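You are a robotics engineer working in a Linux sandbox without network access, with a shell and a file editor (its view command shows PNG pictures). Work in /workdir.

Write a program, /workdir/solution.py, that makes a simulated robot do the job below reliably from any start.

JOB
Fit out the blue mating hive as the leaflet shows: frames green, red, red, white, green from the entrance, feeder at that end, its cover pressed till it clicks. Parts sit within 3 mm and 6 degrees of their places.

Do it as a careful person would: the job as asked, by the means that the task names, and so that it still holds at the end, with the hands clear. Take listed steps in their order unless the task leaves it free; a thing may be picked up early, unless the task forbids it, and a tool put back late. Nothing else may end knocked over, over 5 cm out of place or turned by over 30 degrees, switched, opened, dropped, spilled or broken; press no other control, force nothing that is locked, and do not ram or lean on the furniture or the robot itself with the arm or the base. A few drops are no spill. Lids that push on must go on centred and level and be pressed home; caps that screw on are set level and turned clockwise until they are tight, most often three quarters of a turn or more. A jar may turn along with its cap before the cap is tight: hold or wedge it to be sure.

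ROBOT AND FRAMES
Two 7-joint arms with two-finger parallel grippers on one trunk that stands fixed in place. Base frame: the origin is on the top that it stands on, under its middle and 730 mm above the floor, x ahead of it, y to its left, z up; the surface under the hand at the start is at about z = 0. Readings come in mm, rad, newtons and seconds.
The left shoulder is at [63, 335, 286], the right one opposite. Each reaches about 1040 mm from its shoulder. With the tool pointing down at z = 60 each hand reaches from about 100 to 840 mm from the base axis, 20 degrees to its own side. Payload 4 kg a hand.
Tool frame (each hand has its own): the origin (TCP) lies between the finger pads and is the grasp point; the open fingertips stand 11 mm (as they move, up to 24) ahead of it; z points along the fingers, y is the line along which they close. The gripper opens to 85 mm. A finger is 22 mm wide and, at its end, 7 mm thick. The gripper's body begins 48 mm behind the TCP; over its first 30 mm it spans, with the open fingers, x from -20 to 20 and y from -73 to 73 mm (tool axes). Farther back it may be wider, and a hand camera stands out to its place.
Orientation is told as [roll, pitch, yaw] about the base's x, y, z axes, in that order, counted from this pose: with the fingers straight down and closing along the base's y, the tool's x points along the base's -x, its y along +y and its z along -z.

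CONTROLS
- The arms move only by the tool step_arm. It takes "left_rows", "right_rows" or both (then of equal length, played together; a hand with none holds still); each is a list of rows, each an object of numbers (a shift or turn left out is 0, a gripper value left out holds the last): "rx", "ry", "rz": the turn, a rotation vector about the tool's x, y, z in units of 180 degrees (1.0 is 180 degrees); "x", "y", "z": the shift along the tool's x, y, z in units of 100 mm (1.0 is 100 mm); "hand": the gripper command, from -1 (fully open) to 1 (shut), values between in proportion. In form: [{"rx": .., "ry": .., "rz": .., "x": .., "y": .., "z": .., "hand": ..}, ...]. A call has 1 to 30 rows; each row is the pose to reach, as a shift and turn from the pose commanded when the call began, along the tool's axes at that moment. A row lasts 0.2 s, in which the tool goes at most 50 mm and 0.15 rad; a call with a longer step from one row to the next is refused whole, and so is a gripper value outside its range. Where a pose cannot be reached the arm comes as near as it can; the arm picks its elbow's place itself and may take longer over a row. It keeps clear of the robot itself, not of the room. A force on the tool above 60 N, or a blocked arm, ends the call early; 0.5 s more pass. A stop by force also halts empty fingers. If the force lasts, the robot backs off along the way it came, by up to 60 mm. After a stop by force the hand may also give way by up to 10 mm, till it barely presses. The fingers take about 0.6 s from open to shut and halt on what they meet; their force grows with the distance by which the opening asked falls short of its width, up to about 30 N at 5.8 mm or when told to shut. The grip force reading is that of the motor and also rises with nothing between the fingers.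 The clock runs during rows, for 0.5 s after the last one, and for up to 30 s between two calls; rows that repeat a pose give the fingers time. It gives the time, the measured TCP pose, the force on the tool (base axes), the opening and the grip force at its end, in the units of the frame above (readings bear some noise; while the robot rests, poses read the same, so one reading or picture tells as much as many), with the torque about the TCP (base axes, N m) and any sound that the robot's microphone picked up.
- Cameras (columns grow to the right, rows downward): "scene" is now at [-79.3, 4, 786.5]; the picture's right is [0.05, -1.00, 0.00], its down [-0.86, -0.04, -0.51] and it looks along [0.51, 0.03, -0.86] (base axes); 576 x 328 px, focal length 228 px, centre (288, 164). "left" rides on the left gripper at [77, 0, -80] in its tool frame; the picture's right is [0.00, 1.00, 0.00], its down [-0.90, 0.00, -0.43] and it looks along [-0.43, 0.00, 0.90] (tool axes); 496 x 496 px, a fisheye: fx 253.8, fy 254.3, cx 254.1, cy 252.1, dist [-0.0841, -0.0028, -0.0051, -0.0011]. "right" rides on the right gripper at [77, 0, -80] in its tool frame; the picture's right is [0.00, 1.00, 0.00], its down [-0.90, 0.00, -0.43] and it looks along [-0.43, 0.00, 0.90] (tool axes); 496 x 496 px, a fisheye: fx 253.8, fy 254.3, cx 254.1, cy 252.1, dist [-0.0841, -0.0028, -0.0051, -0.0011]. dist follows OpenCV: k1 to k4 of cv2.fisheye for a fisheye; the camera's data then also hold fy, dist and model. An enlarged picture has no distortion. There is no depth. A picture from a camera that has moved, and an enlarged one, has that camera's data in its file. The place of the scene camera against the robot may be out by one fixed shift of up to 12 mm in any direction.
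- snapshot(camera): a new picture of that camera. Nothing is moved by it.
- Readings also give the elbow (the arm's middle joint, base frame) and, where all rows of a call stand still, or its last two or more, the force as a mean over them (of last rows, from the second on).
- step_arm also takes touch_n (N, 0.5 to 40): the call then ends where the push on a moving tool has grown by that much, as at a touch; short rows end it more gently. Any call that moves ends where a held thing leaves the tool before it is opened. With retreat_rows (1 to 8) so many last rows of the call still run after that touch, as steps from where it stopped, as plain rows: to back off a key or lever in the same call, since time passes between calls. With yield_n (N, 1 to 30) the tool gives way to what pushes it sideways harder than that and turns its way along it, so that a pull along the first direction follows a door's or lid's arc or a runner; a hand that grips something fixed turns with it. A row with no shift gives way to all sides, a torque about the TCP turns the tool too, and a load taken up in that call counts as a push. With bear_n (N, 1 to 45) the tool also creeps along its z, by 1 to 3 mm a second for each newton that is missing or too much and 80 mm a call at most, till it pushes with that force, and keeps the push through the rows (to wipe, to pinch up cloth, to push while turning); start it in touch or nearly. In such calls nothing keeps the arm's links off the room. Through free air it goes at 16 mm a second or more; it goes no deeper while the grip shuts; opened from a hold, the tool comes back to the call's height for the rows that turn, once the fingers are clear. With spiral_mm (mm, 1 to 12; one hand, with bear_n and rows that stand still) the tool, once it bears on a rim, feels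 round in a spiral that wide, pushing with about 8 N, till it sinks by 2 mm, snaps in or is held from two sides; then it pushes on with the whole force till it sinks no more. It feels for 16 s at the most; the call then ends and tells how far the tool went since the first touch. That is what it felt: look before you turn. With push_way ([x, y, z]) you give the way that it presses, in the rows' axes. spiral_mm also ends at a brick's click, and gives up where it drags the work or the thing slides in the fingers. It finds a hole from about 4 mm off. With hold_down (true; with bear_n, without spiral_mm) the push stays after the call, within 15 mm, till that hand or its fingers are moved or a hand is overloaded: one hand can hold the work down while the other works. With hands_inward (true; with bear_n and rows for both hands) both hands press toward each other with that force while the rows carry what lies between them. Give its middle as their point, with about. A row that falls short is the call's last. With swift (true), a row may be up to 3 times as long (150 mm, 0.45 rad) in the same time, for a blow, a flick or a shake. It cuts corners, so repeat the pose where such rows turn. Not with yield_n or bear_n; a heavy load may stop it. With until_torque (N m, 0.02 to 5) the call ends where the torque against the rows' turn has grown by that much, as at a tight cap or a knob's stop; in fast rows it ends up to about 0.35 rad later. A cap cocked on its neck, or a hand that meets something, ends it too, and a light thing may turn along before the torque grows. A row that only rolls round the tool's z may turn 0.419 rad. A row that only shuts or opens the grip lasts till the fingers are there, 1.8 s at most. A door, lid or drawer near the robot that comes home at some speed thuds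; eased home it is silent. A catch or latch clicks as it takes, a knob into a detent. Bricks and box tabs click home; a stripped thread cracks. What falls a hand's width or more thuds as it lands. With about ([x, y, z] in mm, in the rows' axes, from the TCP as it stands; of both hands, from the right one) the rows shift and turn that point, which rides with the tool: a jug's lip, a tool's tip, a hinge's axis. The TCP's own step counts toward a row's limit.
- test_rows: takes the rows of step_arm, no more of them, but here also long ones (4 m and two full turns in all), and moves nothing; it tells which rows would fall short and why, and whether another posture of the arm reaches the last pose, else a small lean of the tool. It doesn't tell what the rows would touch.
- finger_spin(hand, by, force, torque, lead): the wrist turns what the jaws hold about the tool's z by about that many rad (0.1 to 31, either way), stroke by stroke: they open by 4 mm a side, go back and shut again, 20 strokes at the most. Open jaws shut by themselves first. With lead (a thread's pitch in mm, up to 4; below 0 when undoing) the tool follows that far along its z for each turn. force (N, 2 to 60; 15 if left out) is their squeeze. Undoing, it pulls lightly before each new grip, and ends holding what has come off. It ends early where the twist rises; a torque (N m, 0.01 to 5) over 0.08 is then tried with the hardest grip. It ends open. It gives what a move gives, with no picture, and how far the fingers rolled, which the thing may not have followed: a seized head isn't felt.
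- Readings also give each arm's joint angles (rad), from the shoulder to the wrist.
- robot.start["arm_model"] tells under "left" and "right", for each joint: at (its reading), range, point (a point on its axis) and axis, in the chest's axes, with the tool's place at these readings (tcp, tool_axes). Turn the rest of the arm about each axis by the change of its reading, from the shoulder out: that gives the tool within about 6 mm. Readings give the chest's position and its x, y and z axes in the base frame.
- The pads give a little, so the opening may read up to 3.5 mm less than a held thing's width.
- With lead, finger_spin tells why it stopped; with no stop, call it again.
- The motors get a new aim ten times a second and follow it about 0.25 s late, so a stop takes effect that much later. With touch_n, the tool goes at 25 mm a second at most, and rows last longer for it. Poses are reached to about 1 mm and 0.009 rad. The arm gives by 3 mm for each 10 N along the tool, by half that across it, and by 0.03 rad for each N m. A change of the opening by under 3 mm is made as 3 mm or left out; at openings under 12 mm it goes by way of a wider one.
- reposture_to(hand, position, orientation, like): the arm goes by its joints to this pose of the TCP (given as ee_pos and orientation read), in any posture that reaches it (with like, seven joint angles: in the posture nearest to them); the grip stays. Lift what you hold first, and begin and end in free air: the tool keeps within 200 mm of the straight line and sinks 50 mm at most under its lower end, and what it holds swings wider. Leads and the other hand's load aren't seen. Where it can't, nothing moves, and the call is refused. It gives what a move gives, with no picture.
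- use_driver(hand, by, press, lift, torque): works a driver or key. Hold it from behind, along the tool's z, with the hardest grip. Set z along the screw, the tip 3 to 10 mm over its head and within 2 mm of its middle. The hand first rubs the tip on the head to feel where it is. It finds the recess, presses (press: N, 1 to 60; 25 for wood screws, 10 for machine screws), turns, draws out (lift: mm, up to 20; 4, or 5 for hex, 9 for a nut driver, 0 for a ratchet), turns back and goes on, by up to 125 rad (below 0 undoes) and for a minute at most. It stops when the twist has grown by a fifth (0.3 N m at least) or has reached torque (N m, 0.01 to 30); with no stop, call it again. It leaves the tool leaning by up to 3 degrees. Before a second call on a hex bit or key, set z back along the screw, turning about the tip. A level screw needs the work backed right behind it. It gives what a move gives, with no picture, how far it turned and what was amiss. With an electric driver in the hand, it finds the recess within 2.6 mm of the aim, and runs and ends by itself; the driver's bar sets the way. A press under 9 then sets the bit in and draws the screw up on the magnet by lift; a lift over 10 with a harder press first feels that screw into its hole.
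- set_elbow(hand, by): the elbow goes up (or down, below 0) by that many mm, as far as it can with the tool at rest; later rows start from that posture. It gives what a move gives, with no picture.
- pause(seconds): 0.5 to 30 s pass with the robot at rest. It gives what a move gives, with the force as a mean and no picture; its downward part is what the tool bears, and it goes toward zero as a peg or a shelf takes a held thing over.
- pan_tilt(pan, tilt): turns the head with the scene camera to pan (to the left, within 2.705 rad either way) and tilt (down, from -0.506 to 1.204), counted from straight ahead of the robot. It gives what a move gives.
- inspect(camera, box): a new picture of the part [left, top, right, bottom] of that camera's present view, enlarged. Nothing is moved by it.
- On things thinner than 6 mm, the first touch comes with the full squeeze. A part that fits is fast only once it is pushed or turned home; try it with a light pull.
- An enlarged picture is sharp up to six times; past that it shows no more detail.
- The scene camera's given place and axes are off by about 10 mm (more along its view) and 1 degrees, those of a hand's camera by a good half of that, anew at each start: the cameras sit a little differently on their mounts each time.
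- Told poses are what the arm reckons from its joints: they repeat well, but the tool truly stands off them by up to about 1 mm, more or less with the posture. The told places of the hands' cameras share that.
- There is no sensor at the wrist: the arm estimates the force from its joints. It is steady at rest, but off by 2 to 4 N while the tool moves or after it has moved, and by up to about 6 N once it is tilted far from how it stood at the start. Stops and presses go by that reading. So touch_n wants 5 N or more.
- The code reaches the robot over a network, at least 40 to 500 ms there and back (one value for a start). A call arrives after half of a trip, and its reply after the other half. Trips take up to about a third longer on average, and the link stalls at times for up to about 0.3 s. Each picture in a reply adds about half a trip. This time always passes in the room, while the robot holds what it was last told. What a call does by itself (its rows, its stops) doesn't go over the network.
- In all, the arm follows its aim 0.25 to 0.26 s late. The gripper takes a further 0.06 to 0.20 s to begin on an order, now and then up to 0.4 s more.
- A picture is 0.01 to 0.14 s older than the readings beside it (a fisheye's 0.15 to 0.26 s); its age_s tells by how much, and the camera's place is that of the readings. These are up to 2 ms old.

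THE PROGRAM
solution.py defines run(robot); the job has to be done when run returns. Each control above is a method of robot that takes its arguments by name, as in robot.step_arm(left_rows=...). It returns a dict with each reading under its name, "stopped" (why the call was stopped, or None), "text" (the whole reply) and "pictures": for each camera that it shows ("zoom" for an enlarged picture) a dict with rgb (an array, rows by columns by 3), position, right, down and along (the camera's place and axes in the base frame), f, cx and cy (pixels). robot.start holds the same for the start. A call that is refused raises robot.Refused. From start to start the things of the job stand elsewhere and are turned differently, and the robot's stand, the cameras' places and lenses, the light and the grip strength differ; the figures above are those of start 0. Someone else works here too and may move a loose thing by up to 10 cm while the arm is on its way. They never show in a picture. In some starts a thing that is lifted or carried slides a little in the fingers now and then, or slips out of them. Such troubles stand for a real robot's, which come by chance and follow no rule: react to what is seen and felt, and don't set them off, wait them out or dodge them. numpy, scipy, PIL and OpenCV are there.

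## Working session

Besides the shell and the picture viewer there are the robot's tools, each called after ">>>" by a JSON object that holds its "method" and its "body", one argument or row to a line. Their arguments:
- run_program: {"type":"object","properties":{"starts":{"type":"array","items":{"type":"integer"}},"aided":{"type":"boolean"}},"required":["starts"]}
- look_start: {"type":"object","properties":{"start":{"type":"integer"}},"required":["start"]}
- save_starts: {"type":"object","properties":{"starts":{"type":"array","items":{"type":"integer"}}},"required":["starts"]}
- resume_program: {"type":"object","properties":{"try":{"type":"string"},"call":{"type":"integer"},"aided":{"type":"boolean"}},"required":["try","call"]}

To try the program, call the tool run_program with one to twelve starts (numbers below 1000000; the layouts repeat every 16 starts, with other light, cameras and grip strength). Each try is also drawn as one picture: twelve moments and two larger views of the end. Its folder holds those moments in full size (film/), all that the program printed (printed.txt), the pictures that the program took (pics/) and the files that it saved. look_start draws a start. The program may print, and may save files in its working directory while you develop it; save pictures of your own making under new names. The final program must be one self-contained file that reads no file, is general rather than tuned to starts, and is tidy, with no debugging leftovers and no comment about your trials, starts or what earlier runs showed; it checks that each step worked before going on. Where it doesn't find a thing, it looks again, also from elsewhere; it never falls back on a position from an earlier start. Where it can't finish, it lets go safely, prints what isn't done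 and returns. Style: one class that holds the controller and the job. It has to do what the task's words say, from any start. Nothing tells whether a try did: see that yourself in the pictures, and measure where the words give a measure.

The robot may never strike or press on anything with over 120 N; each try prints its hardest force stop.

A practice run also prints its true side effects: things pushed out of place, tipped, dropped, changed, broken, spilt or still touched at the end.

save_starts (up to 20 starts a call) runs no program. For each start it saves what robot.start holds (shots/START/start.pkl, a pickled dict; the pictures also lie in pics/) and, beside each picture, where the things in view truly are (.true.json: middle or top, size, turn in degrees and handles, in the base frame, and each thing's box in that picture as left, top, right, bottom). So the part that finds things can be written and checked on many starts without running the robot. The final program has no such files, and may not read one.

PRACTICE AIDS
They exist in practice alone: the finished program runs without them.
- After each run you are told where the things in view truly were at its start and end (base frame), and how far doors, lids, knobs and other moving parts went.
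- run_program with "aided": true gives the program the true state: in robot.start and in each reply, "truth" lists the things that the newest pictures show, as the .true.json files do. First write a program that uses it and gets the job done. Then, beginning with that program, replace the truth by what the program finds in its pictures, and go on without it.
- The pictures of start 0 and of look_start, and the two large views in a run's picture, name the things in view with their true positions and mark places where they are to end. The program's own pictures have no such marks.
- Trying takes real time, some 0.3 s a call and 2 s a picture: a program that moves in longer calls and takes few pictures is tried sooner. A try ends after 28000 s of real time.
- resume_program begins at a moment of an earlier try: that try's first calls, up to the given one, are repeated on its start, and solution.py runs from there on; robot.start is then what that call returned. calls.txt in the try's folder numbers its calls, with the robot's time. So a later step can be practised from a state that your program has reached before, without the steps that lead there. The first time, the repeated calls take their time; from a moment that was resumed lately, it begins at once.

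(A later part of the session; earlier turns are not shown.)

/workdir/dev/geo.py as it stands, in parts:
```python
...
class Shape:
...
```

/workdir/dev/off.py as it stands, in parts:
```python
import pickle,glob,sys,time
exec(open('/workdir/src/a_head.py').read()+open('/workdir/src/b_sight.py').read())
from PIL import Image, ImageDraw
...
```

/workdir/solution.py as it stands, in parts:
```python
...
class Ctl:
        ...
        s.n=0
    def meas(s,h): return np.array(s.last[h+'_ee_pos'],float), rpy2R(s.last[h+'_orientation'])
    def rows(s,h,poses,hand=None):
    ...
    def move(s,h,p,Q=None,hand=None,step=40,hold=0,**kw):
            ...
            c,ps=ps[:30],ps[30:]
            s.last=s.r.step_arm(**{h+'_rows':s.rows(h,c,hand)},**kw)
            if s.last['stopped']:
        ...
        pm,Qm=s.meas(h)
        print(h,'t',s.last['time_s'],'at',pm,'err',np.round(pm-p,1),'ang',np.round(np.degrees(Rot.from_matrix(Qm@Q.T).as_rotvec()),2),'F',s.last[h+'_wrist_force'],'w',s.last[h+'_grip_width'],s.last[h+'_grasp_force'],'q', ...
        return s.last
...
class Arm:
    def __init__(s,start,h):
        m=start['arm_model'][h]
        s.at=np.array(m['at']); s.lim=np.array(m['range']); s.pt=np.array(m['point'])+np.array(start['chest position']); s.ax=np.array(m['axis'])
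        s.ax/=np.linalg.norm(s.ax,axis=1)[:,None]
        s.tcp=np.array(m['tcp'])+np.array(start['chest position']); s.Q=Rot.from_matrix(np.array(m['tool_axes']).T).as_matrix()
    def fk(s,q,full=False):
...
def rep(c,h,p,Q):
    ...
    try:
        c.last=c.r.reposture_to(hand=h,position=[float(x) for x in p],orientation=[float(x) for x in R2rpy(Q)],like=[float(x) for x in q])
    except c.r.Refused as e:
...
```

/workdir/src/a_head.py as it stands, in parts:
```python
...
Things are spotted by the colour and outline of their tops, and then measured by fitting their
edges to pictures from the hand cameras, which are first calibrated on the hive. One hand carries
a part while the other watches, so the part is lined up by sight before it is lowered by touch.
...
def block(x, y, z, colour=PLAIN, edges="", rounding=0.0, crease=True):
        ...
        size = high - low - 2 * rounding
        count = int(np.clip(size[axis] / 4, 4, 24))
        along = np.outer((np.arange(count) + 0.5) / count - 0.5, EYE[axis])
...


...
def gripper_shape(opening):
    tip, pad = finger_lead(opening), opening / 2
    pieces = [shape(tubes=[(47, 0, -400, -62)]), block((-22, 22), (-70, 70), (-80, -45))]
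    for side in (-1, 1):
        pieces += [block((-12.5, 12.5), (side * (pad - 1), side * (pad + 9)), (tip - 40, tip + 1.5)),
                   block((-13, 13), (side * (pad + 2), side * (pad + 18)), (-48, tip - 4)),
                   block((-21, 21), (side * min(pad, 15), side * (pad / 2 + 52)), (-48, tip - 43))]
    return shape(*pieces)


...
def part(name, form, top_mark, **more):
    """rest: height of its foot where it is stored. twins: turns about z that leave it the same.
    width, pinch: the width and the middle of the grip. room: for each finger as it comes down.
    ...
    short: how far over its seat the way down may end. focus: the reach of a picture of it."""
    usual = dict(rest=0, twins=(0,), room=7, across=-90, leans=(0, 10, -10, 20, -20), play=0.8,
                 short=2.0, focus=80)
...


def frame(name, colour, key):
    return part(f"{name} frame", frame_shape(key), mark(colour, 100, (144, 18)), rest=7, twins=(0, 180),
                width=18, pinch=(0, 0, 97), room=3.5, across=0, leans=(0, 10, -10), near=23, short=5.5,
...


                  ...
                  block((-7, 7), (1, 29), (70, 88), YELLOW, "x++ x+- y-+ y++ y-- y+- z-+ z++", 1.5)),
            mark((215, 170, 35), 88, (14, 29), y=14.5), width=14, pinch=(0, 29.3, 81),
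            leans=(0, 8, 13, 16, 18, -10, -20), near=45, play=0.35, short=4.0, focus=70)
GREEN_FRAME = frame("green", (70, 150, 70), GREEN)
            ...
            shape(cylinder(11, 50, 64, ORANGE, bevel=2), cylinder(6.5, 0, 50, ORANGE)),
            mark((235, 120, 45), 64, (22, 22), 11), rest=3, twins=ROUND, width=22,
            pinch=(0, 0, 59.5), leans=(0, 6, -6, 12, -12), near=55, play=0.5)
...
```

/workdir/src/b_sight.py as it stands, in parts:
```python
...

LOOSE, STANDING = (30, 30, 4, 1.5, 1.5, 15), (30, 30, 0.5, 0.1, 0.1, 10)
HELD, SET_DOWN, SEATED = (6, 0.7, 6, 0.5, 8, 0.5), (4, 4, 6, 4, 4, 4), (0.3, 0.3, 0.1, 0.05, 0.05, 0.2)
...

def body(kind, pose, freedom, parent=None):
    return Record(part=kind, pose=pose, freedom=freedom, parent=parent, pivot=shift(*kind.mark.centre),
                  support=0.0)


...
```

View /tmp/m.png

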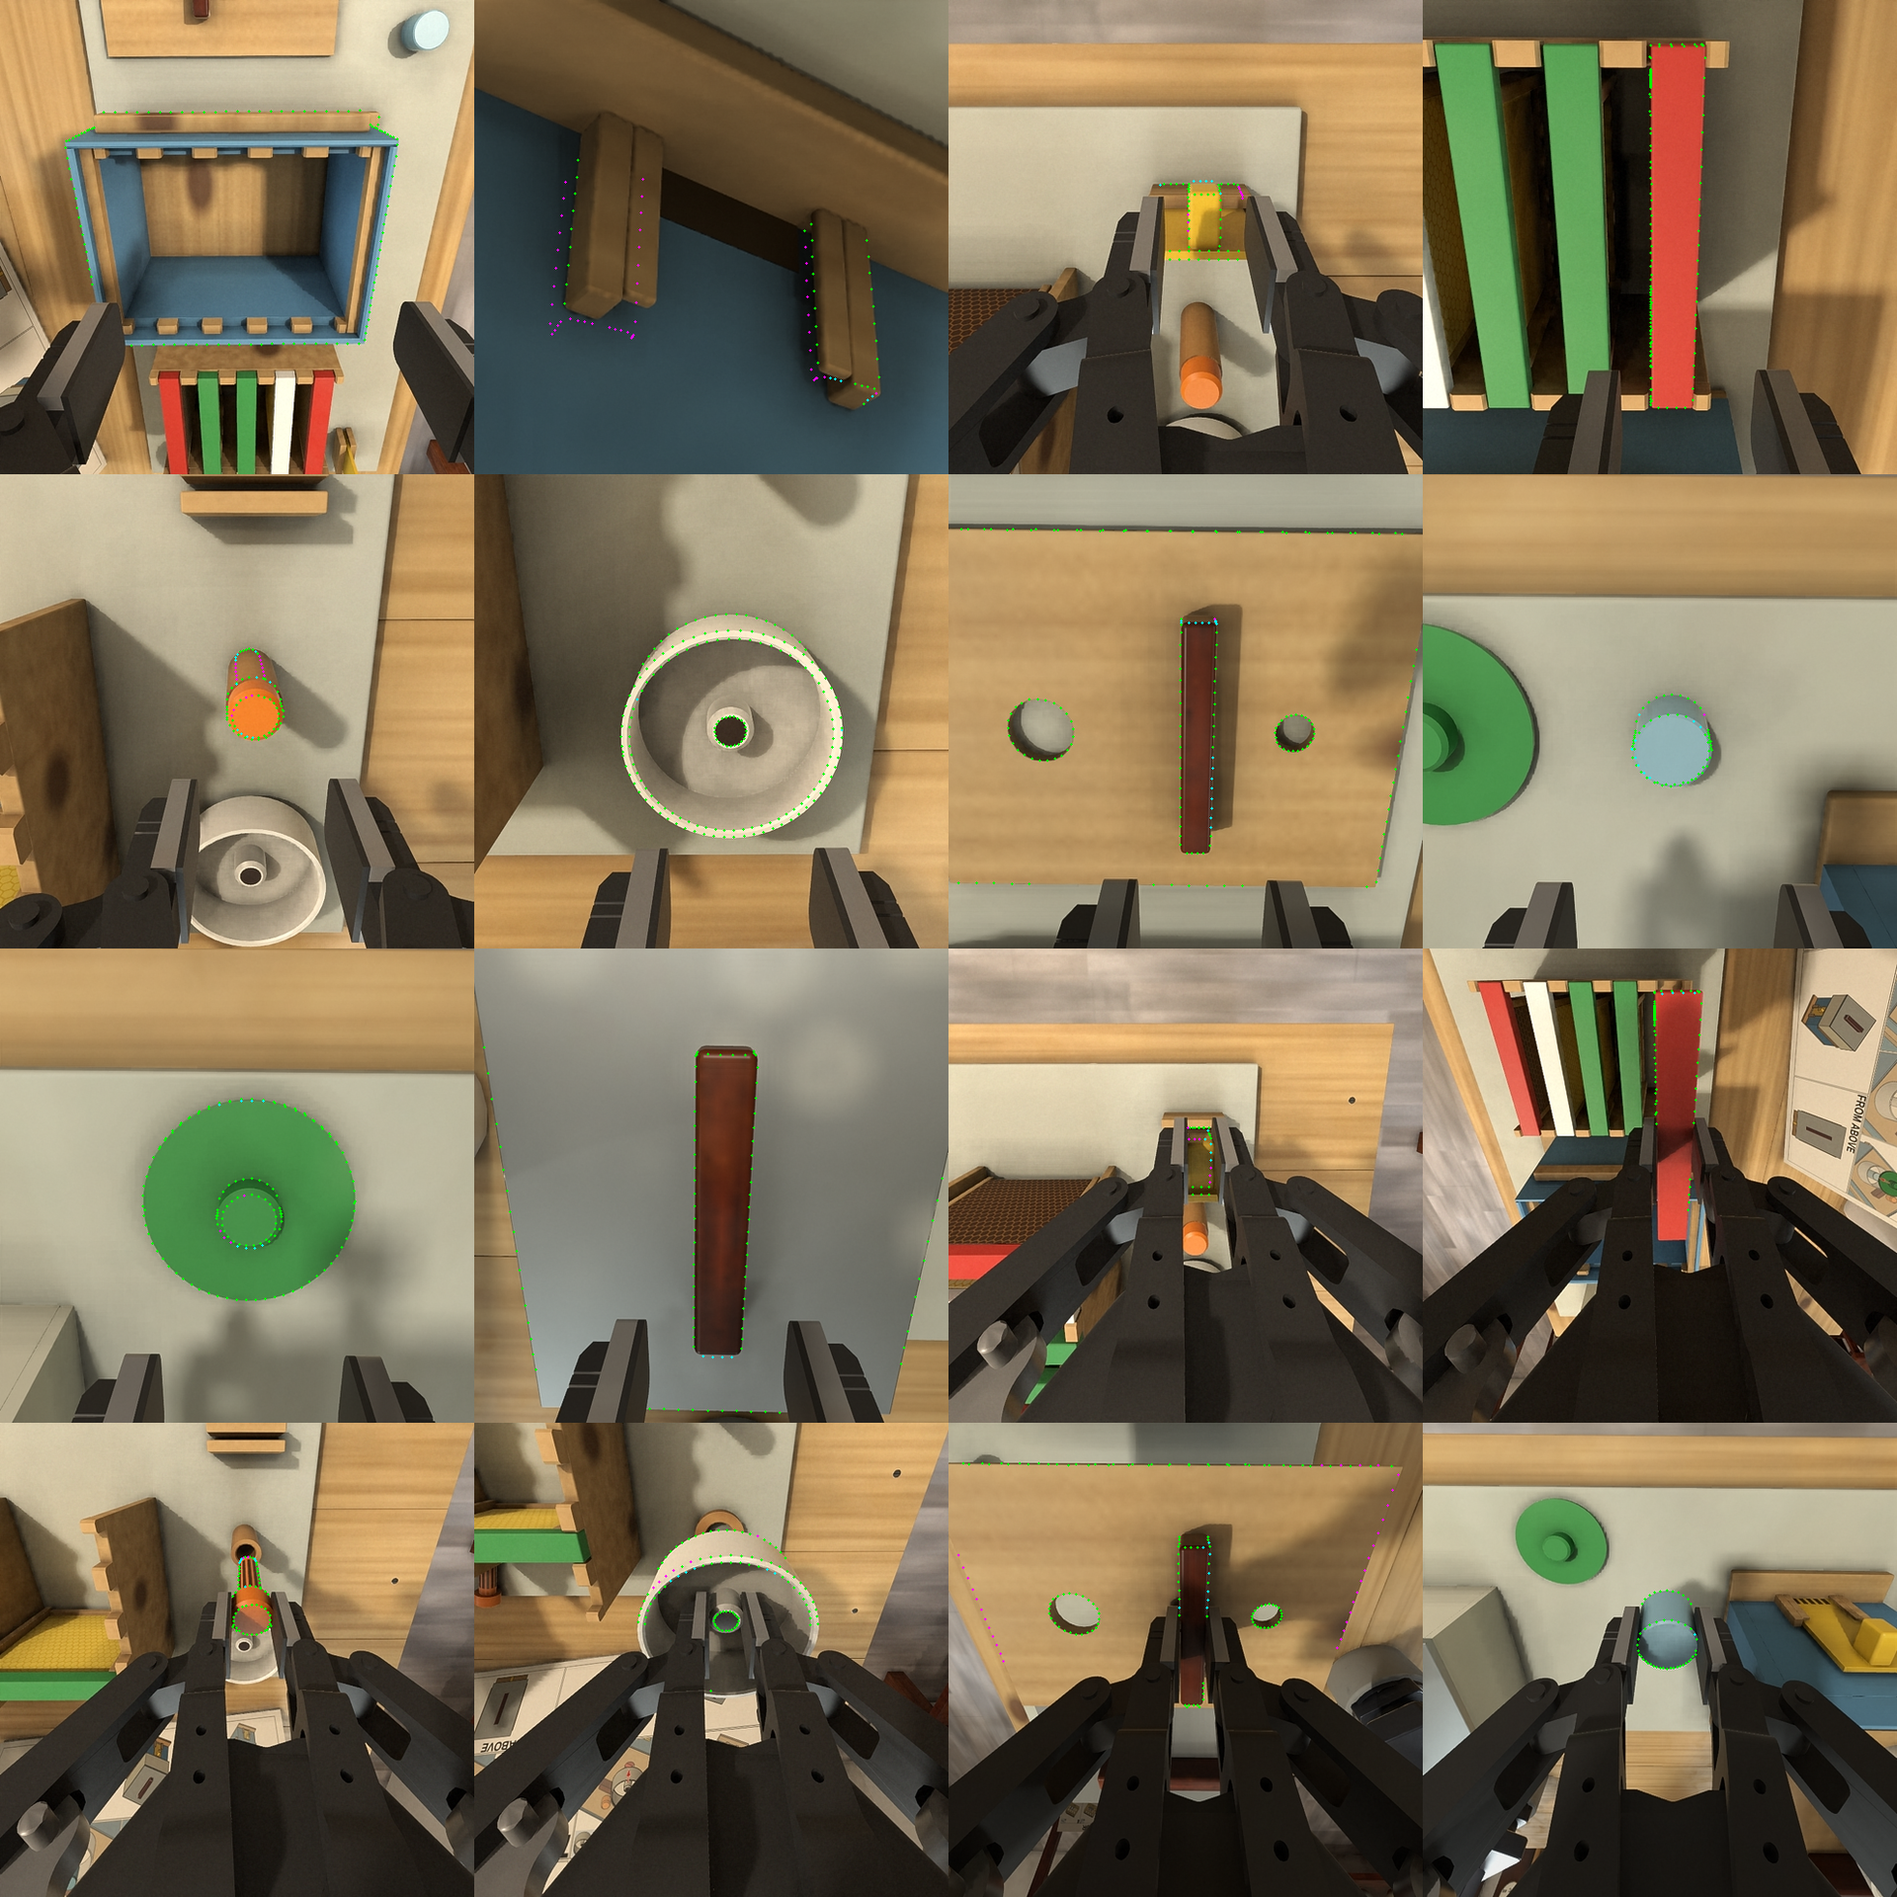

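```bash
cd /workdir/src; python3 - <<'E'
s=open('a_head.py').read()
s=s.replace("count = int(np.clip(size[axis] / 4, 4, 24))","count = int(np.clip(size[axis] / 4, 7, 20))")
s=s.replace("shape(tubes=[(47, 0, -400, -62)]), block((-22, 22), (-70, 70), (-80, -45))","shape(tubes=[(46, 0, -400, -70)]), block((-21, 21), (-70, 70), (-80, -55))")
s=s.replace("(-48, tip - 4))","(-55, tip - 4))").replace("(-48, tip - 43))","(-55, tip - 43))")
s=s.replace('''"""rest: height of its foot where it is stored. twins: turns about z that leave it the same.''','''"""rest, sunk: height of its foot where it is stored, and how much of it a holder hides.
    twins: turns about z that leave it the same.''')
s=s.replace("usual = dict(rest=0, twins","usual = dict(rest=0, sunk=-1, twins")
s=s.replace("rest=7, twins=(0, 180),","rest=7, sunk=89, twins=(0, 180),").replace("y=14.5), width=14,","y=14.5), sunk=45, width=14,").replace("rest=3, twins=ROUND","rest=3, sunk=49.5, twins=ROUND")
s=s.replace("short=4.0, focus=70)","short=4.0, focus=100)")
open('a_head.py','w').write(s)
s=open('b_sight.py').read()
s=s.replace("LOOSE, STANDING = (30, 30, 4, 1.5, 1.5, 15), (30, 30, 0.5, 0.1, 0.1, 10)","LOOSE, STANDING = (30, 30, 3, 0.5, 0.5, 15), (30, 30, 0.5, 0.1, 0.1, 10)")
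s=s.replace('''def body(kind, pose, freedom, parent=None):
    return Record(part=kind, pose=pose, freedom=freedom, parent=parent, pivot=shift(*kind.mark.centre),
                  support=0.0)''','''def body(kind, pose, freedom, parent=None, sunk=-1):
    return Record(part=kind, pose=pose, freedom=freedom, parent=parent, pivot=shift(*kind.mark.centre),
                  sunk=sunk, support=0.0)''')
s=s.replace('''    points, directions, normals = apply(pose, points), directions @ pose[:3, :3].T, normals @ pose[:3, :3].T
    pixels, depths = project(picture, camera, points)
    shows = (pixels > 6)''','''    shows = points[:, 2] > thing.sunk
    points, directions, normals = apply(pose, points), directions @ pose[:3, :3].T, normals @ pose[:3, :3].T
    pixels, depths = project(picture, camera, points)
    shows &= (pixels > 6)''')
s=s.replace("noise = np.hypot(0.6, 0.3 * scale)","noise = np.hypot(0.3, 0.15 * scale) * np.sqrt(np.bincount(owners)[owners] / 12 + 1)")
open('b_sight.py','w').write(s)
E
cat > c_robot.py <<'E'

# The robot

HANDS = ("left", "right")
DOWN = turn(y=180)
OPEN = 85.0
PINCH_DEPTH = 6.0
HOVER = 42.0
FREE_HEIGHT = 310.0
EYE_HEIGHT = 420.0
BRISK, STEADY, GENTLE = 200.0, 110.0, 25.0
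TOUCH = 7.0
FOUND, TRACKED = 0.6, 0.5
ATTEMPTS = 5


def step_row(step):
    return dict(zip(("x", "y", "z", "rx", "ry", "rz"), map(float, np.r_[step[:3] / 100, step[3:] / 180])))


def view_pose(point, heading, slant, distance):
    """The tool's pose at which its camera looks at a point, slanted from straight down."""
    facing = shift(*point) @ turn(z=heading) @ turn(y=-slant) @ DOWN @ turn(z=90)
    return facing @ shift(z=-distance) @ inverse(MOUNT)


def misfit(kind, pose, goal):
    """How far, seen from above, any edge of a part lies from where it should."""
    points = kind.shape.edges[:, :3]
    return length((apply(pose, points) - apply(goal, points))[:, :2]).max()


def nearest_twin(kind, goal, pose):
    """Of the poses that look the same as the goal, the one nearest to the given pose."""
    yaw = between(goal, pose)[5]
    if kind.twins != ROUND:
        yaw = min(kind.twins, key=lambda twin: length(between(goal @ turn(z=twin), pose)[3:]))
    return goal @ turn(z=yaw)


class HiveFitter:
    """Controls the two arms and does the job with them."""

    def __init__(self, robot):
        self.robot = robot
        self.state = dict(robot.start)
        self.aims = {hand: self.tool(hand) for hand in HANDS}
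        self.mounts = {camera: Record(pose=np.eye(4) if camera == "scene" else MOUNT, pivot=np.eye(4),
                                      freedom=MOUNT_ERROR) for camera in HANDS + ("scene",)}
        self.overviews = []
        self.emptied = []
        self.hive = None
        self.fitted = []

    # Readings and motion

    def call(self, control, **arguments):
        reply = getattr(self.robot, control)(**arguments)
        self.state.update(reply)
        return reply

    def tool(self, hand):
        pose = shift(*self.state[hand + "_ee_pos"])
        pose[:3, :3] = Rotation.from_euler("xyz", self.state[hand + "_orientation"]).as_matrix()
        return pose @ DOWN

    def holds(self, hand, kind):
        return abs(self.state[hand + "_grip_width"] - kind.width) < 4.5 and self.state[hand + "_grasp_force"] > 5

    def move(self, hand, *goals, speed=STEADY, **options):
        """Goes through the goals on straight lines. Tells if it got to the last one."""
        poses = [self.aims[hand]]
        for goal in goals:
            start, way = poses[-1], between(poses[-1], goal)
            count = int(max(length(way[:3]) / (0.2 * speed), length(way[3:]) / 7)) + 1
            poses += [start @ twist(way * (row + 1) / count) for row in range(count)]
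        for first in range(1, len(poses), 30):
            start, batch = self.aims[hand], poses[first:first + 30]
            rows = [step_row(between(start, pose)) for pose in batch]
            stopped = self.call("step_arm", **{hand + "_rows": rows}, **options)["stopped"]
            miss = between(self.tool(hand), batch[-1])
            if stopped or length(miss[:3]) > 3 or length(miss[3:]) > 2:
                self.aims[hand] = self.tool(hand)
                return False
            self.aims[hand] = batch[-1]
        return True

    def lower(self, hand, depth):
        """Goes straight down till it touches, by depth at most. Tells how much of that is left."""
        floor = self.aims[hand][2, 3] - depth
        left = depth
        for _ in range(3):
            self.move(hand, shift(z=floor - self.aims[hand][2, 3]) @ self.aims[hand], speed=GENTLE, touch_n=TOUCH)
            gained, left = left - (self.tool(hand)[2, 3] - floor), self.tool(hand)[2, 3] - floor
            if left < 9 or gained < 2:
                break
        return left

    def rise(self, hand, height, speed=STEADY):
        return self.move(hand, shift(z=height) @ self.aims[hand], speed=speed)

    def grip(self, hand, opening):
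        if abs(self.state[hand + "_grip_width"] - opening) > 1:
            if self.call("step_arm", **{hand + "_rows": [{"hand": 1 - 2 * opening / OPEN}]})["stopped"]:
                self.aims[hand] = self.tool(hand)

    def press(self, hand, force, seconds=0.2, **options):
        """Bears straight down on what lies under the hand. Tells if something clicked."""
        way = [float(value) for value in -self.aims[hand][2, :3]]
        reply = self.call("step_arm", **{hand + "_rows": [{}] * round(seconds / 0.2)}, bear_n=force,
                          push_way=way, **options)
        self.aims[hand] = self.tool(hand)
        heard = " ".join(line for line in reply["text"].splitlines() if line.startswith("heard"))
        return "snap" in heard or "click" in heard

    def travel(self, hand, goal):
        """Takes an empty hand through free air to a pose, in the arm's natural posture."""
        way = between(self.aims[hand], goal)
        if length(way[:3]) < 20 and length(way[3:]) < 5:
            return
        if self.aims[hand][2, 3] < FREE_HEIGHT - 45:
            self.rise(hand, FREE_HEIGHT - self.aims[hand][2, 3], BRISK)
        joints = self.joints_for(hand, goal)
        try:
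            reply = self.call("reposture_to", hand=hand, position=place(goal).tolist(),
                              orientation=Rotation.from_matrix((goal @ DOWN)[:3, :3]).as_euler("xyz").tolist(),
                              **({} if joints is None else {"like": joints.tolist()}))
            self.aims[hand] = self.tool(hand) if reply["stopped"] else goal
        except self.robot.Refused:
            self.move(hand, goal, speed=BRISK)

    def park(self, hand):
        outward = np.sign(self.shoulder(hand)[1])
        self.travel(hand, shift(*self.shoulder(hand) + (330, 60 * outward, 120)) @ turn(z=180) @ DOWN)

    # Kinematics

    def shoulder(self, hand):
        return np.add(self.state["arm_model"][hand]["point"][1], self.state["chest position"])

    def forward(self, hand, joints):
        """The tool's pose at these joint angles, with a point on each joint's axis and the axes."""
        model = self.state["arm_model"][hand]
        points, axes = np.array(model["point"]), unit(np.array(model["axis"]))
        pose, tool = shift(*self.state["chest position"]), shift(*model["tcp"])
        tool[:3, :3] = np.transpose(model["tool_axes"])
        for joint, rotation in enumerate(Rotation.from_rotvec(axes * (joints - model["at"])[:, None]).as_matrix()):
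            link = shift(*points[joint] - rotation @ points[joint])
            link[:3, :3] = rotation
            points[joint], axes[joint] = apply(pose, points[joint]), pose[:3, :3] @ axes[joint]
            pose = pose @ link
        return pose @ tool, points, axes

    def joints_for(self, hand, goal, start=None):
        """Joint angles with the elbow up that reach a pose with room to spare, or None.
        With start, they are those that the arm comes to from there."""
        joints = start
        if start is None:
            model = self.state["arm_model"][hand]
            azimuth = np.radians(bearing(apply(goal, -310 * Z) - self.shoulder(hand)))
            joints = np.array([azimuth * np.sign(model["axis"][0][2]), 0.5, 0, 1.3, 0, 1.3, 0])
        for _ in range(25):
            tool, points, axes = self.forward(hand, joints)
            spin = Rotation.from_matrix(goal[:3, :3] @ tool[:3, :3].T).as_rotvec()
            error = np.r_[(place(goal) - place(tool)) / 300, spin]
            if length(error) < 0.003:
                break
            slopes = np.hstack([np.cross(axes, place(tool) - points) / 300, axes]).T * (1, 1, 0, 1, 1, 1, 1)
            step = slopes.T @ np.linalg.solve(slopes @ slopes.T + 1e-3 * np.eye(6), error)
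            joints = joints + step / max(1, abs(step).max() / 0.5)
        else:
            return None
        if start is None:
            joints = (joints + np.pi) % (2 * np.pi) - np.pi
        low, high = np.transpose(self.state["arm_model"][hand]["range"])
        return joints if (joints > low + 0.2).all() and (joints < high - 0.15).all() else None

    def first_reachable(self, hand, goals):
        return next((goal for goal in goals if self.joints_for(hand, goal) is not None), None)

    # Seeing

    def picture(self, camera, point, radius):
        """An enlarged picture of what lies within a radius of a point."""
        lens, mount = self.robot.start["pictures"][camera], self.mounts[camera]
        eye = camera_pose(lens) if camera == "scene" else self.tool(camera) @ mount.pose
        local = apply(inverse(eye), point)
        size, centre = np.array(lens["rgb"].shape[1::-1]), np.array([lens["cx"], lens["cy"]])
        if camera == "scene":
            middle = centre + lens["f"] * local[:2] / max(local[2], 1)
            half = lens["f"] * radius / length(local) * np.sqrt(size / size[::-1])
            low, high = np.zeros(2), size
        else:
            middle = centre + lens["f"] * unit(local[:2]) * np.arctan2(length(local[:2]), local[2])
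            half = lens["f"] * np.clip(np.arctan2(radius, length(local)), 0.17, 0.6)
            low, high = centre - 0.66 * lens["f"], centre + 0.66 * lens["f"]
        middle = np.clip(middle, low + half, high - half)
        box = np.r_[middle - half, middle + half].astype(int).tolist()
        shot = self.robot.inspect(camera=camera, box=box)["pictures"]["zoom"]
        pose = camera_pose(shot)
        if camera != "scene":
            pose = pose @ inverse(MOUNT)
            pose[:3, 3] = self.state[camera + "_ee_pos"]
        tone = cv2.GaussianBlur(np.sqrt(shot["rgb"].astype(np.float32) + 10), (0, 0), 0.6)
        return Record(rgb=shot["rgb"], tone=tone, grain=max(0.15, 3 * np.median(length(np.diff(tone, axis=0)))),
                      f=shot["f"], centre=np.array([shot["cx"], shot["cy"]]), pose=pose, mount=mount,
                      point=point, radius=radius,
                      grippers=[(gripper_shape(self.state[hand + "_grip_width"]), self.tool(hand)) for hand in HANDS])

    def survey(self):
        """Takes new pictures of the whole workplace from the head, with the arms out of the way."""
        for hand in HANDS:
            self.park(hand)
        self.overviews = [self.picture("scene", np.array([x, y, 50.0]), 220)
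                          for x in (290, 660) for y in (-330, 0, 330)]

    def floor(self):
        return 0.0 if self.hive is None else self.hive.pose[2, 3]

    def assembly(self):
        return [] if self.hive is None else [self.hive] + self.fitted

    def spots(self, picture, kind):
        return spot(picture, picture.pose @ picture.mount.pose, kind.mark, self.floor() + kind.rest)

    def hints(self, kind, expected):
        """Places at which to look for a thing, the likeliest first."""
        if expected is not None:
            yield expected
        for again in (False, True):
            if again:
                self.survey()
            spots = [spotted for picture in self.overviews for spotted in self.spots(picture, kind)]
            points = [place(pose) for _, pose in sorted(spots, key=lambda spotted: -spotted[0])]
            yield from [point for point in points if not self.explained(kind, point)][:5]
        for x, y in ((450, 0), (450, -270), (450, 270), (220, 200), (220, -200), (700, -270), (700, 0), (700, 270)):
            yield np.array([x, y, self.floor() + kind.mark.centre[2]])

    def explained(self, kind, point):
        """Tells if a spot is most likely another thing, or a part that is already fitted."""
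        others = [where for other, where in self.emptied if other is not kind]
        fitted = [apply(world(thing), thing.part.mark.centre) for thing in self.fitted if thing.part is kind]
        return any(length((point - where)[:2]) < 25 for where in others + fitted)

    def recognise(self, picture, kind):
        """The best match for a thing in a picture from above, or None."""
        best = None
        for _, pose in self.spots(picture, kind):
            for flip in (0, 180) if kind.twins == (0,) else (0,):
                facing = self.hive.pose[:, 0] if kind.twins == ROUND else pose[:, 0]
                guess = shift(*place(pose)) @ turn(z=bearing(facing) + flip) @ shift(*np.negative(kind.mark.centre))
                thing = body(kind, guess, LOOSE, sunk=kind.sunk)
                fit([picture], [[thing]], [] if kind is HIVE else self.assembly(), roam=8)
                taken = any(other.part is kind and length(place(world(other)) - place(thing.pose)) < 10
                            for other in self.fitted)
                if not taken and thing.support > (best.support if best else FOUND):
                    best = thing
        return best

    def search(self, kind, expected=None):
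        """Finds a thing with a hand's camera. Returns the hand, the thing and the picture."""
        tried = []
        for point in self.hints(kind, expected):
            if any(length((point - other)[:2]) < 80 for other in tried):
                continue
            hand = min(HANDS, key=lambda side: length(point - self.shoulder(side)))
            heading = bearing(self.shoulder(hand) - point)
            view = self.first_reachable(hand, (
                view_pose(point, heading + aside, slant, (EYE_HEIGHT - point[2]) / np.cos(np.radians(slant)))
                for slant in (10, 0, 25, -10, 35) for aside in (0, 60, -60)))
            if view is None:
                continue
            tried.append(point)
            self.make_way(hand, point)
            self.grip(hand, OPEN)
            self.travel(hand, view)
            picture = self.picture(hand, point, kind.focus / 2 + 110)
            thing = self.recognise(picture, kind)
            if thing is not None:
                return hand, thing, picture
            self.overviews.append(picture)
        raise RuntimeError(f"the {kind.name} was not found")

    def calibrate(self):
        """Finds the hive and, from several views of it, how the cameras sit on the hands."""
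        _, self.hive, first = self.search(HIVE)
        self.hive.freedom = (30, 30, 10, 0.1, 0.1, 10)
        pictures, mounts = [first], [self.mounts[hand] for hand in HANDS]
        for hand in sorted(HANDS, key=lambda side: self.mounts[side] is not first.mount):
            self.park(self.other(hand))
            self.grip(hand, OPEN)
            for aside, slant, distance in ((-110, 25, 280), (-50, 5, 280), (0, 35, 310), (60, 0, 360), (120, 25, 280)):
                point = apply(self.hive.pose, 110 * Z)
                heading = bearing(self.shoulder(hand) - point) + aside
                view = self.first_reachable(hand, (view_pose(point, heading, slant * share, distance + 30)
                                                   for share in (1, 0.6, 0.2)))
                if view is not None:
                    self.travel(hand, view)
                    pictures.append(self.picture(hand, point, HIVE.focus))
                    fit(pictures, [[self.hive]], roam=20, mounts=mounts)
        self.hive.freedom = STANDING
        if self.hive.support < FOUND:
            raise RuntimeError("the cameras could not be calibrated on the hive")

    def refind_hive(self, pictures):
        """Looks for the hive afresh in pictures that don't show it where it was."""
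        best = body(HIVE, self.hive.pose, STANDING)
        for x in range(-100, 101, 50):
            for y in range(-100, 101, 50):
                for yaw in (0, 12, -12):
                    guess = body(HIVE, self.hive.pose @ shift(x, y) @ turn(z=yaw), STANDING)
                    fit(pictures, [[guess]], self.fitted, roam=36)
                    best = max(best, guess, key=lambda thing: thing.support)
        if best.support > FOUND:
            self.hive.pose = best.pose

    def watch(self, hand, thing, focus):
        """Measures a part that is held or set down against the hive, with both hands' cameras."""
        point = (apply(world(thing), thing.part.mark.centre) + focus) / 2
        radius = thing.part.focus + length(point - focus) / 2
        pictures = [self.picture(camera, point, radius) for camera in (hand, self.other(hand))]
        hive, expected = self.hive.pose, thing.pose
        fit(pictures, [self.assembly(), [thing]], roam=6)
        if self.hive.support < TRACKED:
            self.hive.pose = hive
            self.refind_hive(pictures)
            thing.pose = expected
            fit(pictures, [self.assembly(), [thing]], roam=6)
        best = thing.support, thing.pose
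        for lean in (0, 7, -7, 15, -15, 25, -25):
            if best[0] < 0.8:
                thing.pose = expected @ thing.pivot @ turn(y=lean) @ inverse(thing.pivot)
                fit(pictures, [[thing]], self.assembly(), roam=18)
                if thing.support > best[0] + 0.1:
                    best = thing.support, thing.pose
        thing.pose = best[1]
        fit(pictures, [self.assembly(), [thing]], roam=0)
        return thing.support > TRACKED and self.hive.support > TRACKED

    # The job

    @staticmethod
    def other(hand):
        return HANDS[hand == "left"]

    def post(self, hand):
        """Sends an idle hand to where it watches the hive from its own side."""
        side = np.sign(apply(inverse(self.hive.pose), self.shoulder(hand))[0])
        point = apply(self.hive.pose, (0, 20, 130))
        view = self.first_reachable(hand, (
            view_pose(point, bearing(self.hive.pose[:, 1]) + side * angle, 52, 370)
            for angle in (125, 110, 90, 70, 50)))
        if view is None:
            self.park(hand)
        else:
            self.travel(hand, view)
        self.grip(hand, OPEN)

    def make_way(self, hand, point):
        """Keeps the other hand from where this one is going to work."""
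        idle = self.other(hand)
        if self.hive is None:
            return self.park(idle)
        sides = apply(inverse(self.hive.pose), [point, self.shoulder(idle)])[:, 0]
        if sides[0] * np.sign(sides[1]) > 80:
            self.park(idle)
        else:
            self.post(idle)

    def carry_height(self):
        """The height at which a part's foot passes over everything."""
        return 25 + max(apply(world(thing), thing.part.shape.edges[:, :3])[:, 2].max() for thing in self.assembly())

    def plan(self, hand, thing, goal):
        """Chooses how to hold a part so that the arm reaches all along the way to its goal.
        Returns the tool's pose in the part's frame, and the part's poses once it is up and seated."""
        kind, best = thing.part, None
        present = self.joints_for(hand, self.aims[hand])
        height = self.carry_height()
        toward = unit((place(goal) - place(thing.pose)) * (1, 1, 0))
        for lean, flip, twin in ((a, b, c) for a in kind.leans for b in (0, 180) for c in kind.twins):
            hold = (shift(*kind.pinch) @ turn(z=kind.across) @ turn(y=lean) @ turn(z=flip) @ DOWN
                    @ shift(z=PINCH_DEPTH - finger_lead(kind.width)))
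            seated = goal @ turn(z=twin)
            cost = abs(lean) + length(between(thing.pose, seated)[3:]) / 4
            if best is not None and cost > best[0]:
                continue
            for back in (0, 45, 90, 135):
                up = shift(*back * toward + Z * max(height - thing.pose[2, 3], HOVER)) @ thing.pose
                over = shift(z=height - goal[2, 3]) @ seated
                route = [up, shift(z=HOVER) @ thing.pose, thing.pose, up, up @ twist(between(up, over) / 2), over, seated]
                joints, strain = present, 0.0
                for pose in route:
                    joints = self.joints_for(hand, pose @ hold, joints)
                    if joints is None:
                        break
                    strain = max(strain, abs(joints[6]))
                else:
                    total = cost + back / 4 + 3 * strain
                    if best is None or total < best[0]:
                        best = total, hold, up, seated
                    break
        if best is None:
            raise RuntimeError(f"the {kind.name} is out of reach")
        return best[1:]

    def pick(self, hand, thing, pictures, hold, up):
        """Takes a part and brings it up. Tells if it is in the hand."""
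        kind, seen = thing.part, thing.pose
        self.move(hand, up @ hold, speed=BRISK)
        self.grip(hand, kind.width + 2 * kind.room)
        self.move(hand, shift(z=HOVER) @ thing.pose @ hold)
        close = self.picture(hand, apply(thing.pose, kind.mark.centre), 0.7 * kind.focus)
        fit([close], [[thing]], self.assembly(), roam=5)
        if thing.support > TRACKED and misfit(kind, thing.pose, nearest_twin(kind, seen, thing.pose)) < 5:
            fit(pictures + [close], [[thing]], self.assembly(), roam=3)
            if kind.twins == ROUND:
                thing.pose = nearest_twin(kind, thing.pose, seen)
            grasp = (levelled(thing.pose) if tilt(thing.pose) < 1 else thing.pose) @ hold
            self.move(hand, shift(z=24) @ grasp)
            if self.lower(hand, 24) < 2.5:
                self.grip(hand, 0)
            if not self.holds(hand, kind):
                self.grip(hand, kind.width + 2 * kind.room)
            thing.grip = inverse(self.tool(hand)) @ thing.pose
            self.rise(hand, HOVER, STEADY / 2)
        self.move(hand, up @ hold)
        return self.holds(hand, kind)

    def line_up(self, hand, thing, taker, seat, offset, play):
        """Brings a held part to an offset from its seat, by sight. Tells if it is there."""
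        kind = thing.part
        for tries_left in (3, 2, 1, 0):
            tool = self.tool(hand)
            thing.pose = tool @ thing.grip
            thing.pivot = inverse(thing.grip) @ shift(z=finger_lead(kind.width) - PINCH_DEPTH)
            seen = self.watch(hand, thing, apply(world(taker) @ seat, kind.mark.centre))
            if not seen or not self.holds(hand, kind):
                return False
            thing.grip = inverse(tool) @ thing.pose
            goal = nearest_twin(kind, world(taker) @ shift(*offset) @ seat, thing.pose)
            error = misfit(kind, thing.pose, goal)
            if error < play or not tries_left:
                return error < play + 1
            aim = goal @ inverse(thing.pose) @ self.aims[hand]
            self.move(hand, shift(z=8) @ aim, aim, speed=2 * GENTLE)

    def insert(self, hand, thing, taker, seat):
        """Lowers a held part into its seat. Tells if it is there and may be let go."""
        kind = thing.part
        thing.freedom, thing.sunk = HELD, -1
        standoff = Y * (8 if kind is GATE else 0)

        def height():
            return (inverse(world(taker) @ seat) @ self.tool(hand) @ thing.grip)[2, 3]

        def aim_for(offset):
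            pose = self.tool(hand) @ thing.grip
            return nearest_twin(kind, world(taker) @ shift(*offset) @ seat, pose) @ inverse(thing.grip)

        clear = standoff + Z * (self.carry_height() - (world(taker) @ seat)[2, 3])
        for attempt in range(ATTEMPTS):
            if not self.holds(hand, kind):
                return False
            if attempt == 0 or height() > kind.near + 3:
                self.rise(hand, max(clear[2] - height(), 0))
                self.move(hand, aim_for(clear))
                self.post(self.other(hand))
                if not self.line_up(hand, thing, taker, seat, clear, 2.0):
                    continue
                self.move(hand, shift(z=-10) @ aim_for(clear))
                if self.lower(hand, height() - kind.near - 8) > 3:
                    continue
                self.move(hand, aim_for(Z * (kind.near + 8)), aim_for(Z * kind.near), speed=2 * GENTLE)
            else:
                self.rise(hand, kind.near - height(), 2 * GENTLE)
            if not self.line_up(hand, thing, taker, seat, Z * kind.near, kind.play):
                self.rise(hand, 10)
                continue
            self.lower(hand, height() + 3)
            if height() > kind.short and attempt and self.holds(hand, kind):
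                self.press(hand, 10, spiral_mm=3)
            if height() < kind.short and self.holds(hand, kind):
                return True
        return False

    def close_cover(self, hand):
        """Presses the cover that the hand holds on the feeder till it clicks."""
        return any(self.press(hand, force, 3.0) for force in (30, 45, 45))

    def let_go(self, hand, kind):
        self.grip(hand, kind.width + kind.room)
        self.rise(hand, 25, STEADY / 2)
        self.rise(hand, 45)
        self.grip(hand, OPEN)

    def put_back(self, hand, thing, origin, up):
        """Sets a held part down again where it came from."""
        pose = self.tool(hand) @ thing.grip
        self.rise(hand, max(up[2, 3] - pose[2, 3], 0))
        to_tool = inverse(thing.grip)
        self.move(hand, up @ to_tool, shift(z=max(HOVER, thing.part.sunk + 10)) @ origin @ to_tool)
        self.lower(hand, max(HOVER, thing.part.sunk + 10) + 3)
        self.grip(hand, thing.part.width + thing.part.room)
        self.rise(hand, HOVER)
        self.move(hand, up @ to_tool)

    def confirm(self, hand, thing, taker, seat):
        """Looks whether a part that was let go sits in its seat, and if so counts it to the hive."""
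        kind = thing.part
        goal = inverse(self.hive.pose) @ nearest_twin(kind, world(taker) @ seat, thing.pose)
        rider = body(kind, goal, SET_DOWN, self.hive)
        if not self.watch(hand, rider, apply(world(rider), kind.mark.centre)):
            return False
        goal = nearest_twin(kind, inverse(self.hive.pose) @ world(taker) @ seat, rider.pose)
        error = between(goal @ rider.pivot, rider.pose @ rider.pivot)
        if length(error[:3]) > 2.2 or length(error[3:]) > 3:
            return False
        rider.pose, rider.freedom = shift(*error[:2]) @ goal @ turn(z=error[5]), SEATED
        self.fitted.append(rider)
        return True

    def fit_part(self, kind, taker, seat):
        """Does one step of the leaflet."""
        expected = None
        for _ in range(ATTEMPTS):
            hand, thing, picture = self.search(kind, expected)
            expected = apply(thing.pose, kind.mark.centre)
            hold, up, _ = self.plan(hand, thing, world(taker) @ seat)
            if not self.pick(hand, thing, [picture], hold, up):
                continue
            origin = thing.pose
            if not self.insert(hand, thing, taker, seat):
                if self.holds(hand, kind):
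                    self.put_back(hand, thing, origin, up)
                continue
            clicked = kind is not COVER or self.close_cover(hand)
            self.let_go(hand, kind)
            if self.confirm(hand, thing, taker, seat) and clicked:
                self.emptied.append((kind, expected))
                return
            expected = apply(world(taker) @ seat, kind.mark.centre)
        raise RuntimeError(f"the {kind.name} would not go into its place")

    def work(self):
        try:
            for hand in HANDS:
                self.rise(hand, max(EYE_HEIGHT - self.aims[hand][2, 3], 0), BRISK)
            self.survey()
            self.calibrate()
            for kind, taker, seat in STEPS:
                self.fit_part(kind, next(thing for thing in self.assembly() if thing.part is taker), seat)
            print("The hive is fitted out.")
        except (RuntimeError, self.robot.Refused) as trouble:
            missing = ", ".join(kind.name for kind, _, _ in STEPS[len(self.fitted):])
            print(f"Stopped, as {trouble}. Not fitted: {missing}.")
        for hand in HANDS:
            self.park(hand)


def run(robot):
    HiveFitter(robot).work()
E
cat > z_dev.py <<'E'


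import pickle as _pickle, time as _time, functools as _ft
np.set_printoptions(precision=2, suppress=True, linewidth=200)
_D = Record(n=0, me=None, depth=0, pics={}, log=[])
_B = shift(456, -39, 0) @ turn(z=-45)
def _t(): return "%6.1f" % _D.me.state["time_s"]
def _ab(T): return between(_B, T)
def _wrap(name, after):
    f = getattr(HiveFitter, name)
    @_ft.wraps(f)
    def g(self, *a, **k):
        _D.me = self
        r = f(self, *a, **k)
        after(self, r, *a, **k)
        return r
    setattr(HiveFitter, name, g)
def _call(self, r, control, **k):
    _D.n += 1
    heard = [l for l in r["text"].splitlines() if l.startswith("heard")]
    if r.get("stopped") or heard or "spiral_mm" in k or "bear_n" in k:
        print(_t(), "   #%d" % _D.n, control, {a: b for a, b in k.items() if a in ("bear_n", "spiral_mm")}, (r.get("stopped") or "")[:110], heard, self.state["left_wrist_force"], self.state["right_wrist_force"])
    if "spiral_mm" in k: print(r["text"][-400:])
_wrap("call", _call)
def _pic(self, r, camera, point, radius):
    _D.n += 1
    r.index = _D.n; r.camera = camera
    _pickle.dump({k: v for k, v in vars(r).items() if k not in ("tone", "mount", "grippers")} | dict(mount=r.mount.pose, hands=[(self.state[h + "_grip_width"], self.tool(h)) for h in HANDS]), open("p%03d.pkl" % _D.n, "wb"))
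_wrap("picture", _pic)
_fit = fit
def fit(pictures, groups, screens=(), roam=10.0, mounts=()):
    def desc(t): return dict(name=t.part.name, pose=t.pose.copy(), pivot=t.pivot.copy(), freedom=t.freedom, child=t.parent is not None, sunk=t.sunk, world=world(t), support=t.support)
    before = [[desc(t) for t in g] for g in groups]
    _fit(pictures, groups, screens, roam, mounts)
    _D.log.append(dict(n=_D.n, pics=[p.index for p in pictures], before=before, after=[[desc(t) for t in g] for g in groups], screens=[desc(t) for t in screens], roam=roam))
_wrap("recognise", lambda s, r, p, k: print(_t(), "recognise", k.name, "p%d" % p.index, "at", _ab(shift(*p.point))[:2], r and (round(r.support, 2), _ab(r.pose))))
_wrap("calibrate", lambda s, r: print(_t(), "calibrated", round(s.hive.support, 2), _ab(s.hive.pose), [between(MOUNT, s.mounts[h].pose) for h in HANDS]))
_wrap("plan", lambda s, r, h, t, g: print(_t(), "plan", h, "tool yaw", round(bearing(-(t.pose @ r[0])[:, 0])), "lean", round(180 - tilt(t.pose @ r[0]), 1), "up", _ab(r[1])))
_wrap("pick", lambda s, r, h, t, *a: print(_t(), "pick #%d" % _D.n, r, round(t.support, 2), _ab(t.pose), s.state[h + "_grip_width"], s.state[h + "_grasp_force"]))
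_wrap("lower", lambda s, r, h, d: print(_t(), "  lower %.1f left %.1f" % (d, r), s.state[h + "_wrist_force"]))
_wrap("refind_hive", lambda s, r, p: print(_t(), "REFIND hive", _ab(s.hive.pose)))
def _watch(s, r, h, t, f):
    slide = between(inverse(t.pivot) @ inverse(t.grip) @ t.pivot @ inverse(t.pivot), np.eye(4))[:0] if False else (between(s.tool(h) @ t.grip @ t.pivot, t.pose @ t.pivot) if hasattr(t, "grip") else "")
    print(_t(), "  watch #%d" % _D.n, r, "sup %.2f %.2f" % (s.hive.support, t.support), "hive", _ab(s.hive.pose)[[0, 1, 2, 5]], "rel", between(s.hive.pose, world(t)), "slide", slide)
_wrap("watch", _watch)
_wrap("insert", lambda s, r, h, t, *a: print(_t(), "insert #%d" % _D.n, r, between(s.hive.pose, s.tool(h) @ t.grip)))
_wrap("confirm", lambda s, r, h, t, *a: print(_t(), "CONFIRM #%d" % _D.n, t.part.name, r))
_wrap("put_back", lambda s, r, *a: print(_t(), "PUT BACK"))
def _move(s, r, h, *g, **k):
    if not r and "touch_n" not in k: print(_t(), "   MOVE SHORT", h, between(s.tool(h), g[-1]), s.state[h + "_joint angles"], s.state[h + "_wrist_force"])
_wrap("move", _move)
def _travel(s, r, h, g):
    e = between(s.tool(h), g)
    if length(e[:3]) > 21 or length(e[3:]) > 6 or abs(s.state[h + "_joint angles"][2]) > .6: print(_t(), "   TRAVEL", h, e, s.state[h + "_joint angles"])
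_wrap("travel", _travel)
def run(robot):
    t = _time.process_time()
    try:
        HiveFitter(robot).work()
    finally:
        _pickle.dump(_D.log, open("fits.pkl", "wb"))
        print("cpu", _time.process_time() - t, "calls", _D.n)
E
cat > /workdir/build.sh <<'E'
#!/bin/sh
cd /workdir
if [ "$1" = clean ]; then cat src/a_head.py src/b_sight.py src/c_robot.py > solution.py; else cat src/a_head.py src/b_sight.py src/c_robot.py src/z_dev.py > solution.py; fi
python3 -c "import ast;ast.parse(open('/workdir/solution.py').read())" && wc -l solution.py
E
chmod +x /workdir/build.sh; /workdir/build.sh
cat > /tmp/t2.py <<'E'
exec(open('/workdir/dev/off.py').read()); exec(open('/workdir/src/c_robot.py').read())
st=pickle.load(open('/workdir/shots/3/start.pkl','rb'))
me=HiveFitter(Record(start=st)); me.hive=body(HIVE,Wp(30.1,-40.15,12),STANDING)
print([st['arm_model'][h]['axis'][0] for h in HANDS],[me.shoulder(h) for h in HANDS])
def trav(h,g): print('travel',h,place(g),me.joints_for(h,g)); me.aims[h]=g
me.travel=trav; me.grip=lambda *a:None
for h in HANDS: me.park(h); me.post(h)
for hand in HANDS:
  for aside, slant, distance in ((-110, 25, 280), (-50, 5, 280), (0, 35, 310), (60, 0, 360), (120, 25, 280)):
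    point = apply(me.hive.pose, 110 * Z); heading = bearing(me.shoulder(hand) - point) + aside
    print([me.joints_for(hand,view_pose(point, heading, slant * share, distance + 30)) is not None for share in (1,.6,.2)],place(view_pose(point, heading, slant, distance + 30)))
locs=[(395.25,102.6,12),(240,-65,19),(240,-100,19),(240,40,19),(240,5,19),(240,-30,19),(-164.75,-50.1,12),(395.25,19.8,15),(395,-90.3,16),(-109.7,115,12),(-204.6,115,12),(-365,-40.2,12)]
for (kind,taker,seat),l in zip(STEPS,locs):
    t=body(kind,Wp(*l),LOOSE); point=apply(t.pose,kind.mark.centre)
    hand = min(HANDS, key=lambda side: length(point - me.shoulder(side)))
    heading = bearing(me.shoulder(hand) - point)
    opts=[(slant,aside,view_pose(point, heading + aside, slant, (EYE_HEIGHT - point[2]) / np.cos(np.radians(slant)))) for slant in (10, 0, 25, -10, 35) for aside in (0, 60, -60)]
    ok=[o for o in opts if me.joints_for(hand,o[2]) is not None]
    me.aims[hand]=ok[0][2]
    tk=next(x for x in me.assembly() if x.part is taker); t0=time.time()
    try:
        hold,up,seated=me.plan(hand,t,world(tk)@seat)
        print(kind.name,hand,ok[0][:2],place(ok[0][2]),'yaw',round(bearing(-(t.pose@hold)[:,0])),'lean',round(180-tilt(t.pose@hold)),abz(up)[:3],abz(seated),me.joints_for(hand,t.pose@hold),round(time.time()-t0,2))
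    except RuntimeError as e: print(e)
    me.fitted.append(body(kind,inverse(me.hive.pose)@world(tk)@seat,SEATED,me.hive))
E
python3 /tmp/t2.py
```

```text
1090 solution.py
[[0.0, 0.0, -1.0], [0.0, 0.0, 1.0]] [array([ 61.8, 335. , 285.7]), array([  61.7, -335.2,  285.7])]
travel left [391.8 395.  405.7] [-0.2   0.06  0.    1.48 -0.    1.6   0.2 ]
travel left [430.57 109.59 332.56] [ 0.23  0.13  0.    1.74 -0.47  1.12 -1.8 ]
travel right [ 391.7 -395.2  405.7] [-0.2   0.06  0.    1.48 -0.    1.6   0.2 ]
travel right [330.84  57.67 332.56] [1.23 0.51 0.   1.2  0.42 1.63 1.11]
[True, True, False] [ 398.32 -109.54  322.29]
[True, True, True] [451.15 -71.73 328.92]
[False, True, True] [ 520.3  -166.83  334.32]
[True, True, True] [414.66 -96.21 406.64]
[True, True, False] [465.42 -36.52 322.29]
[True, True, True] [ 460.72 -142.09  322.29]
[True, True, True] [432.6  -83.53 328.92]
[False, True, True] [538.2  -31.81 334.32]
[True, True, True] [ 450.41 -123.7   406.64]
[True, True, True] [400.37 -63.4  322.29]
entrance gate right (0, 0) [ 783.53 -240.25  314.64] yaw -135 lean 16 [350.55  97.38 170.  ] [30.1  59.95 22.    0.    0.    0.  ] [ 0.06  1.2   0.    0.46 -0.19  1.27  0.77] 0.31
green frame right (10, 0) [ 579.99 -254.63  322.33] yaw 135 lean 0 [240. -65. 170.] [30.1  29.85 37.    0.    0.    0.  ] [ 0.14  0.67  0.    1.48 -0.    0.99 -0.93] 0.01
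red frame right (10, 0) [ 555.25 -279.39  322.33] yaw 135 lean 0 [ 240. -100.  170.] [30.1  -5.15 37.    0.    0.    0.  ] [ 0.1   0.62  0.    1.58 -0.    0.94 -0.88] 0.01
red frame right (10, 0) [ 654.24 -180.36  322.33] yaw 135 lean 0 [240.  40. 170.] [ 30.1  -40.15  37.     0.     0.     0.  ] [ 0.24  0.86  0.    1.08 -0.    1.2  -1.03] 0.01
white frame right (10, 0) [ 629.49 -205.11  322.33] yaw 135 lean 0 [240.   5. 170.] [ 30.1  -75.15  37.     0.     0.     0.  ] [ 0.21  0.79  0.    1.23 -0.    1.12 -1.  ] 0.01
green frame right (10, 0) [ 604.74 -229.87  322.33] yaw 135 lean 0 [240. -30. 170.] [  30.1  -110.15   37.      0.      0.      0.  ] [ 0.18  0.73  0.    1.36 -0.    1.05 -0.97] 0.02
crown board left (10, 0) [303.14  20.5  322.33] yaw 135 lean 0 [-164.75  -50.1   170.  ] [ 30.1  -40.15 138.     0.     0.     0.  ] [ 0.9   0.59  0.    2.07 -0.    0.48 -0.12] 0.02
queen cage right (10, 0) [ 756.78 -304.16  322.33] yaw -135 lean 6 [395.25  19.8  186.5 ] [ 30.1  -92.65  95.     0.     0.     0.  ] [ 0.    1.05  0.    0.83 -0.08  1.19  0.81] 0.07
feeder right (10, 0) [ 683.31 -383.07  322.33] yaw -135 lean 0 [395.  -90.3 186.5] [ 30.1    6.85 139.     0.     0.     0.  ] [-0.09  0.96  0.    1.16 -0.    1.02  0.87] 0.03
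bee guard left (10, 0) [472.69 112.89 322.33] yaw -135 lean 0 [-109.7  115.   201. ] [ 30.1    6.85 148.     0.     0.     0.  ] [ 0.48  0.69  0.    1.83 -0.    0.62 -1.27] 0.01
feeder cover left (10, 0) [409.13 179.62 322.33] yaw -135 lean 0 [-204.6  115.   201. ] [ 30.1    6.85 174.     0.     0.     0.  ] [ 0.4   0.58  0.    2.13 -0.    0.43 -1.19] 0.01
the roof is out of reach
```

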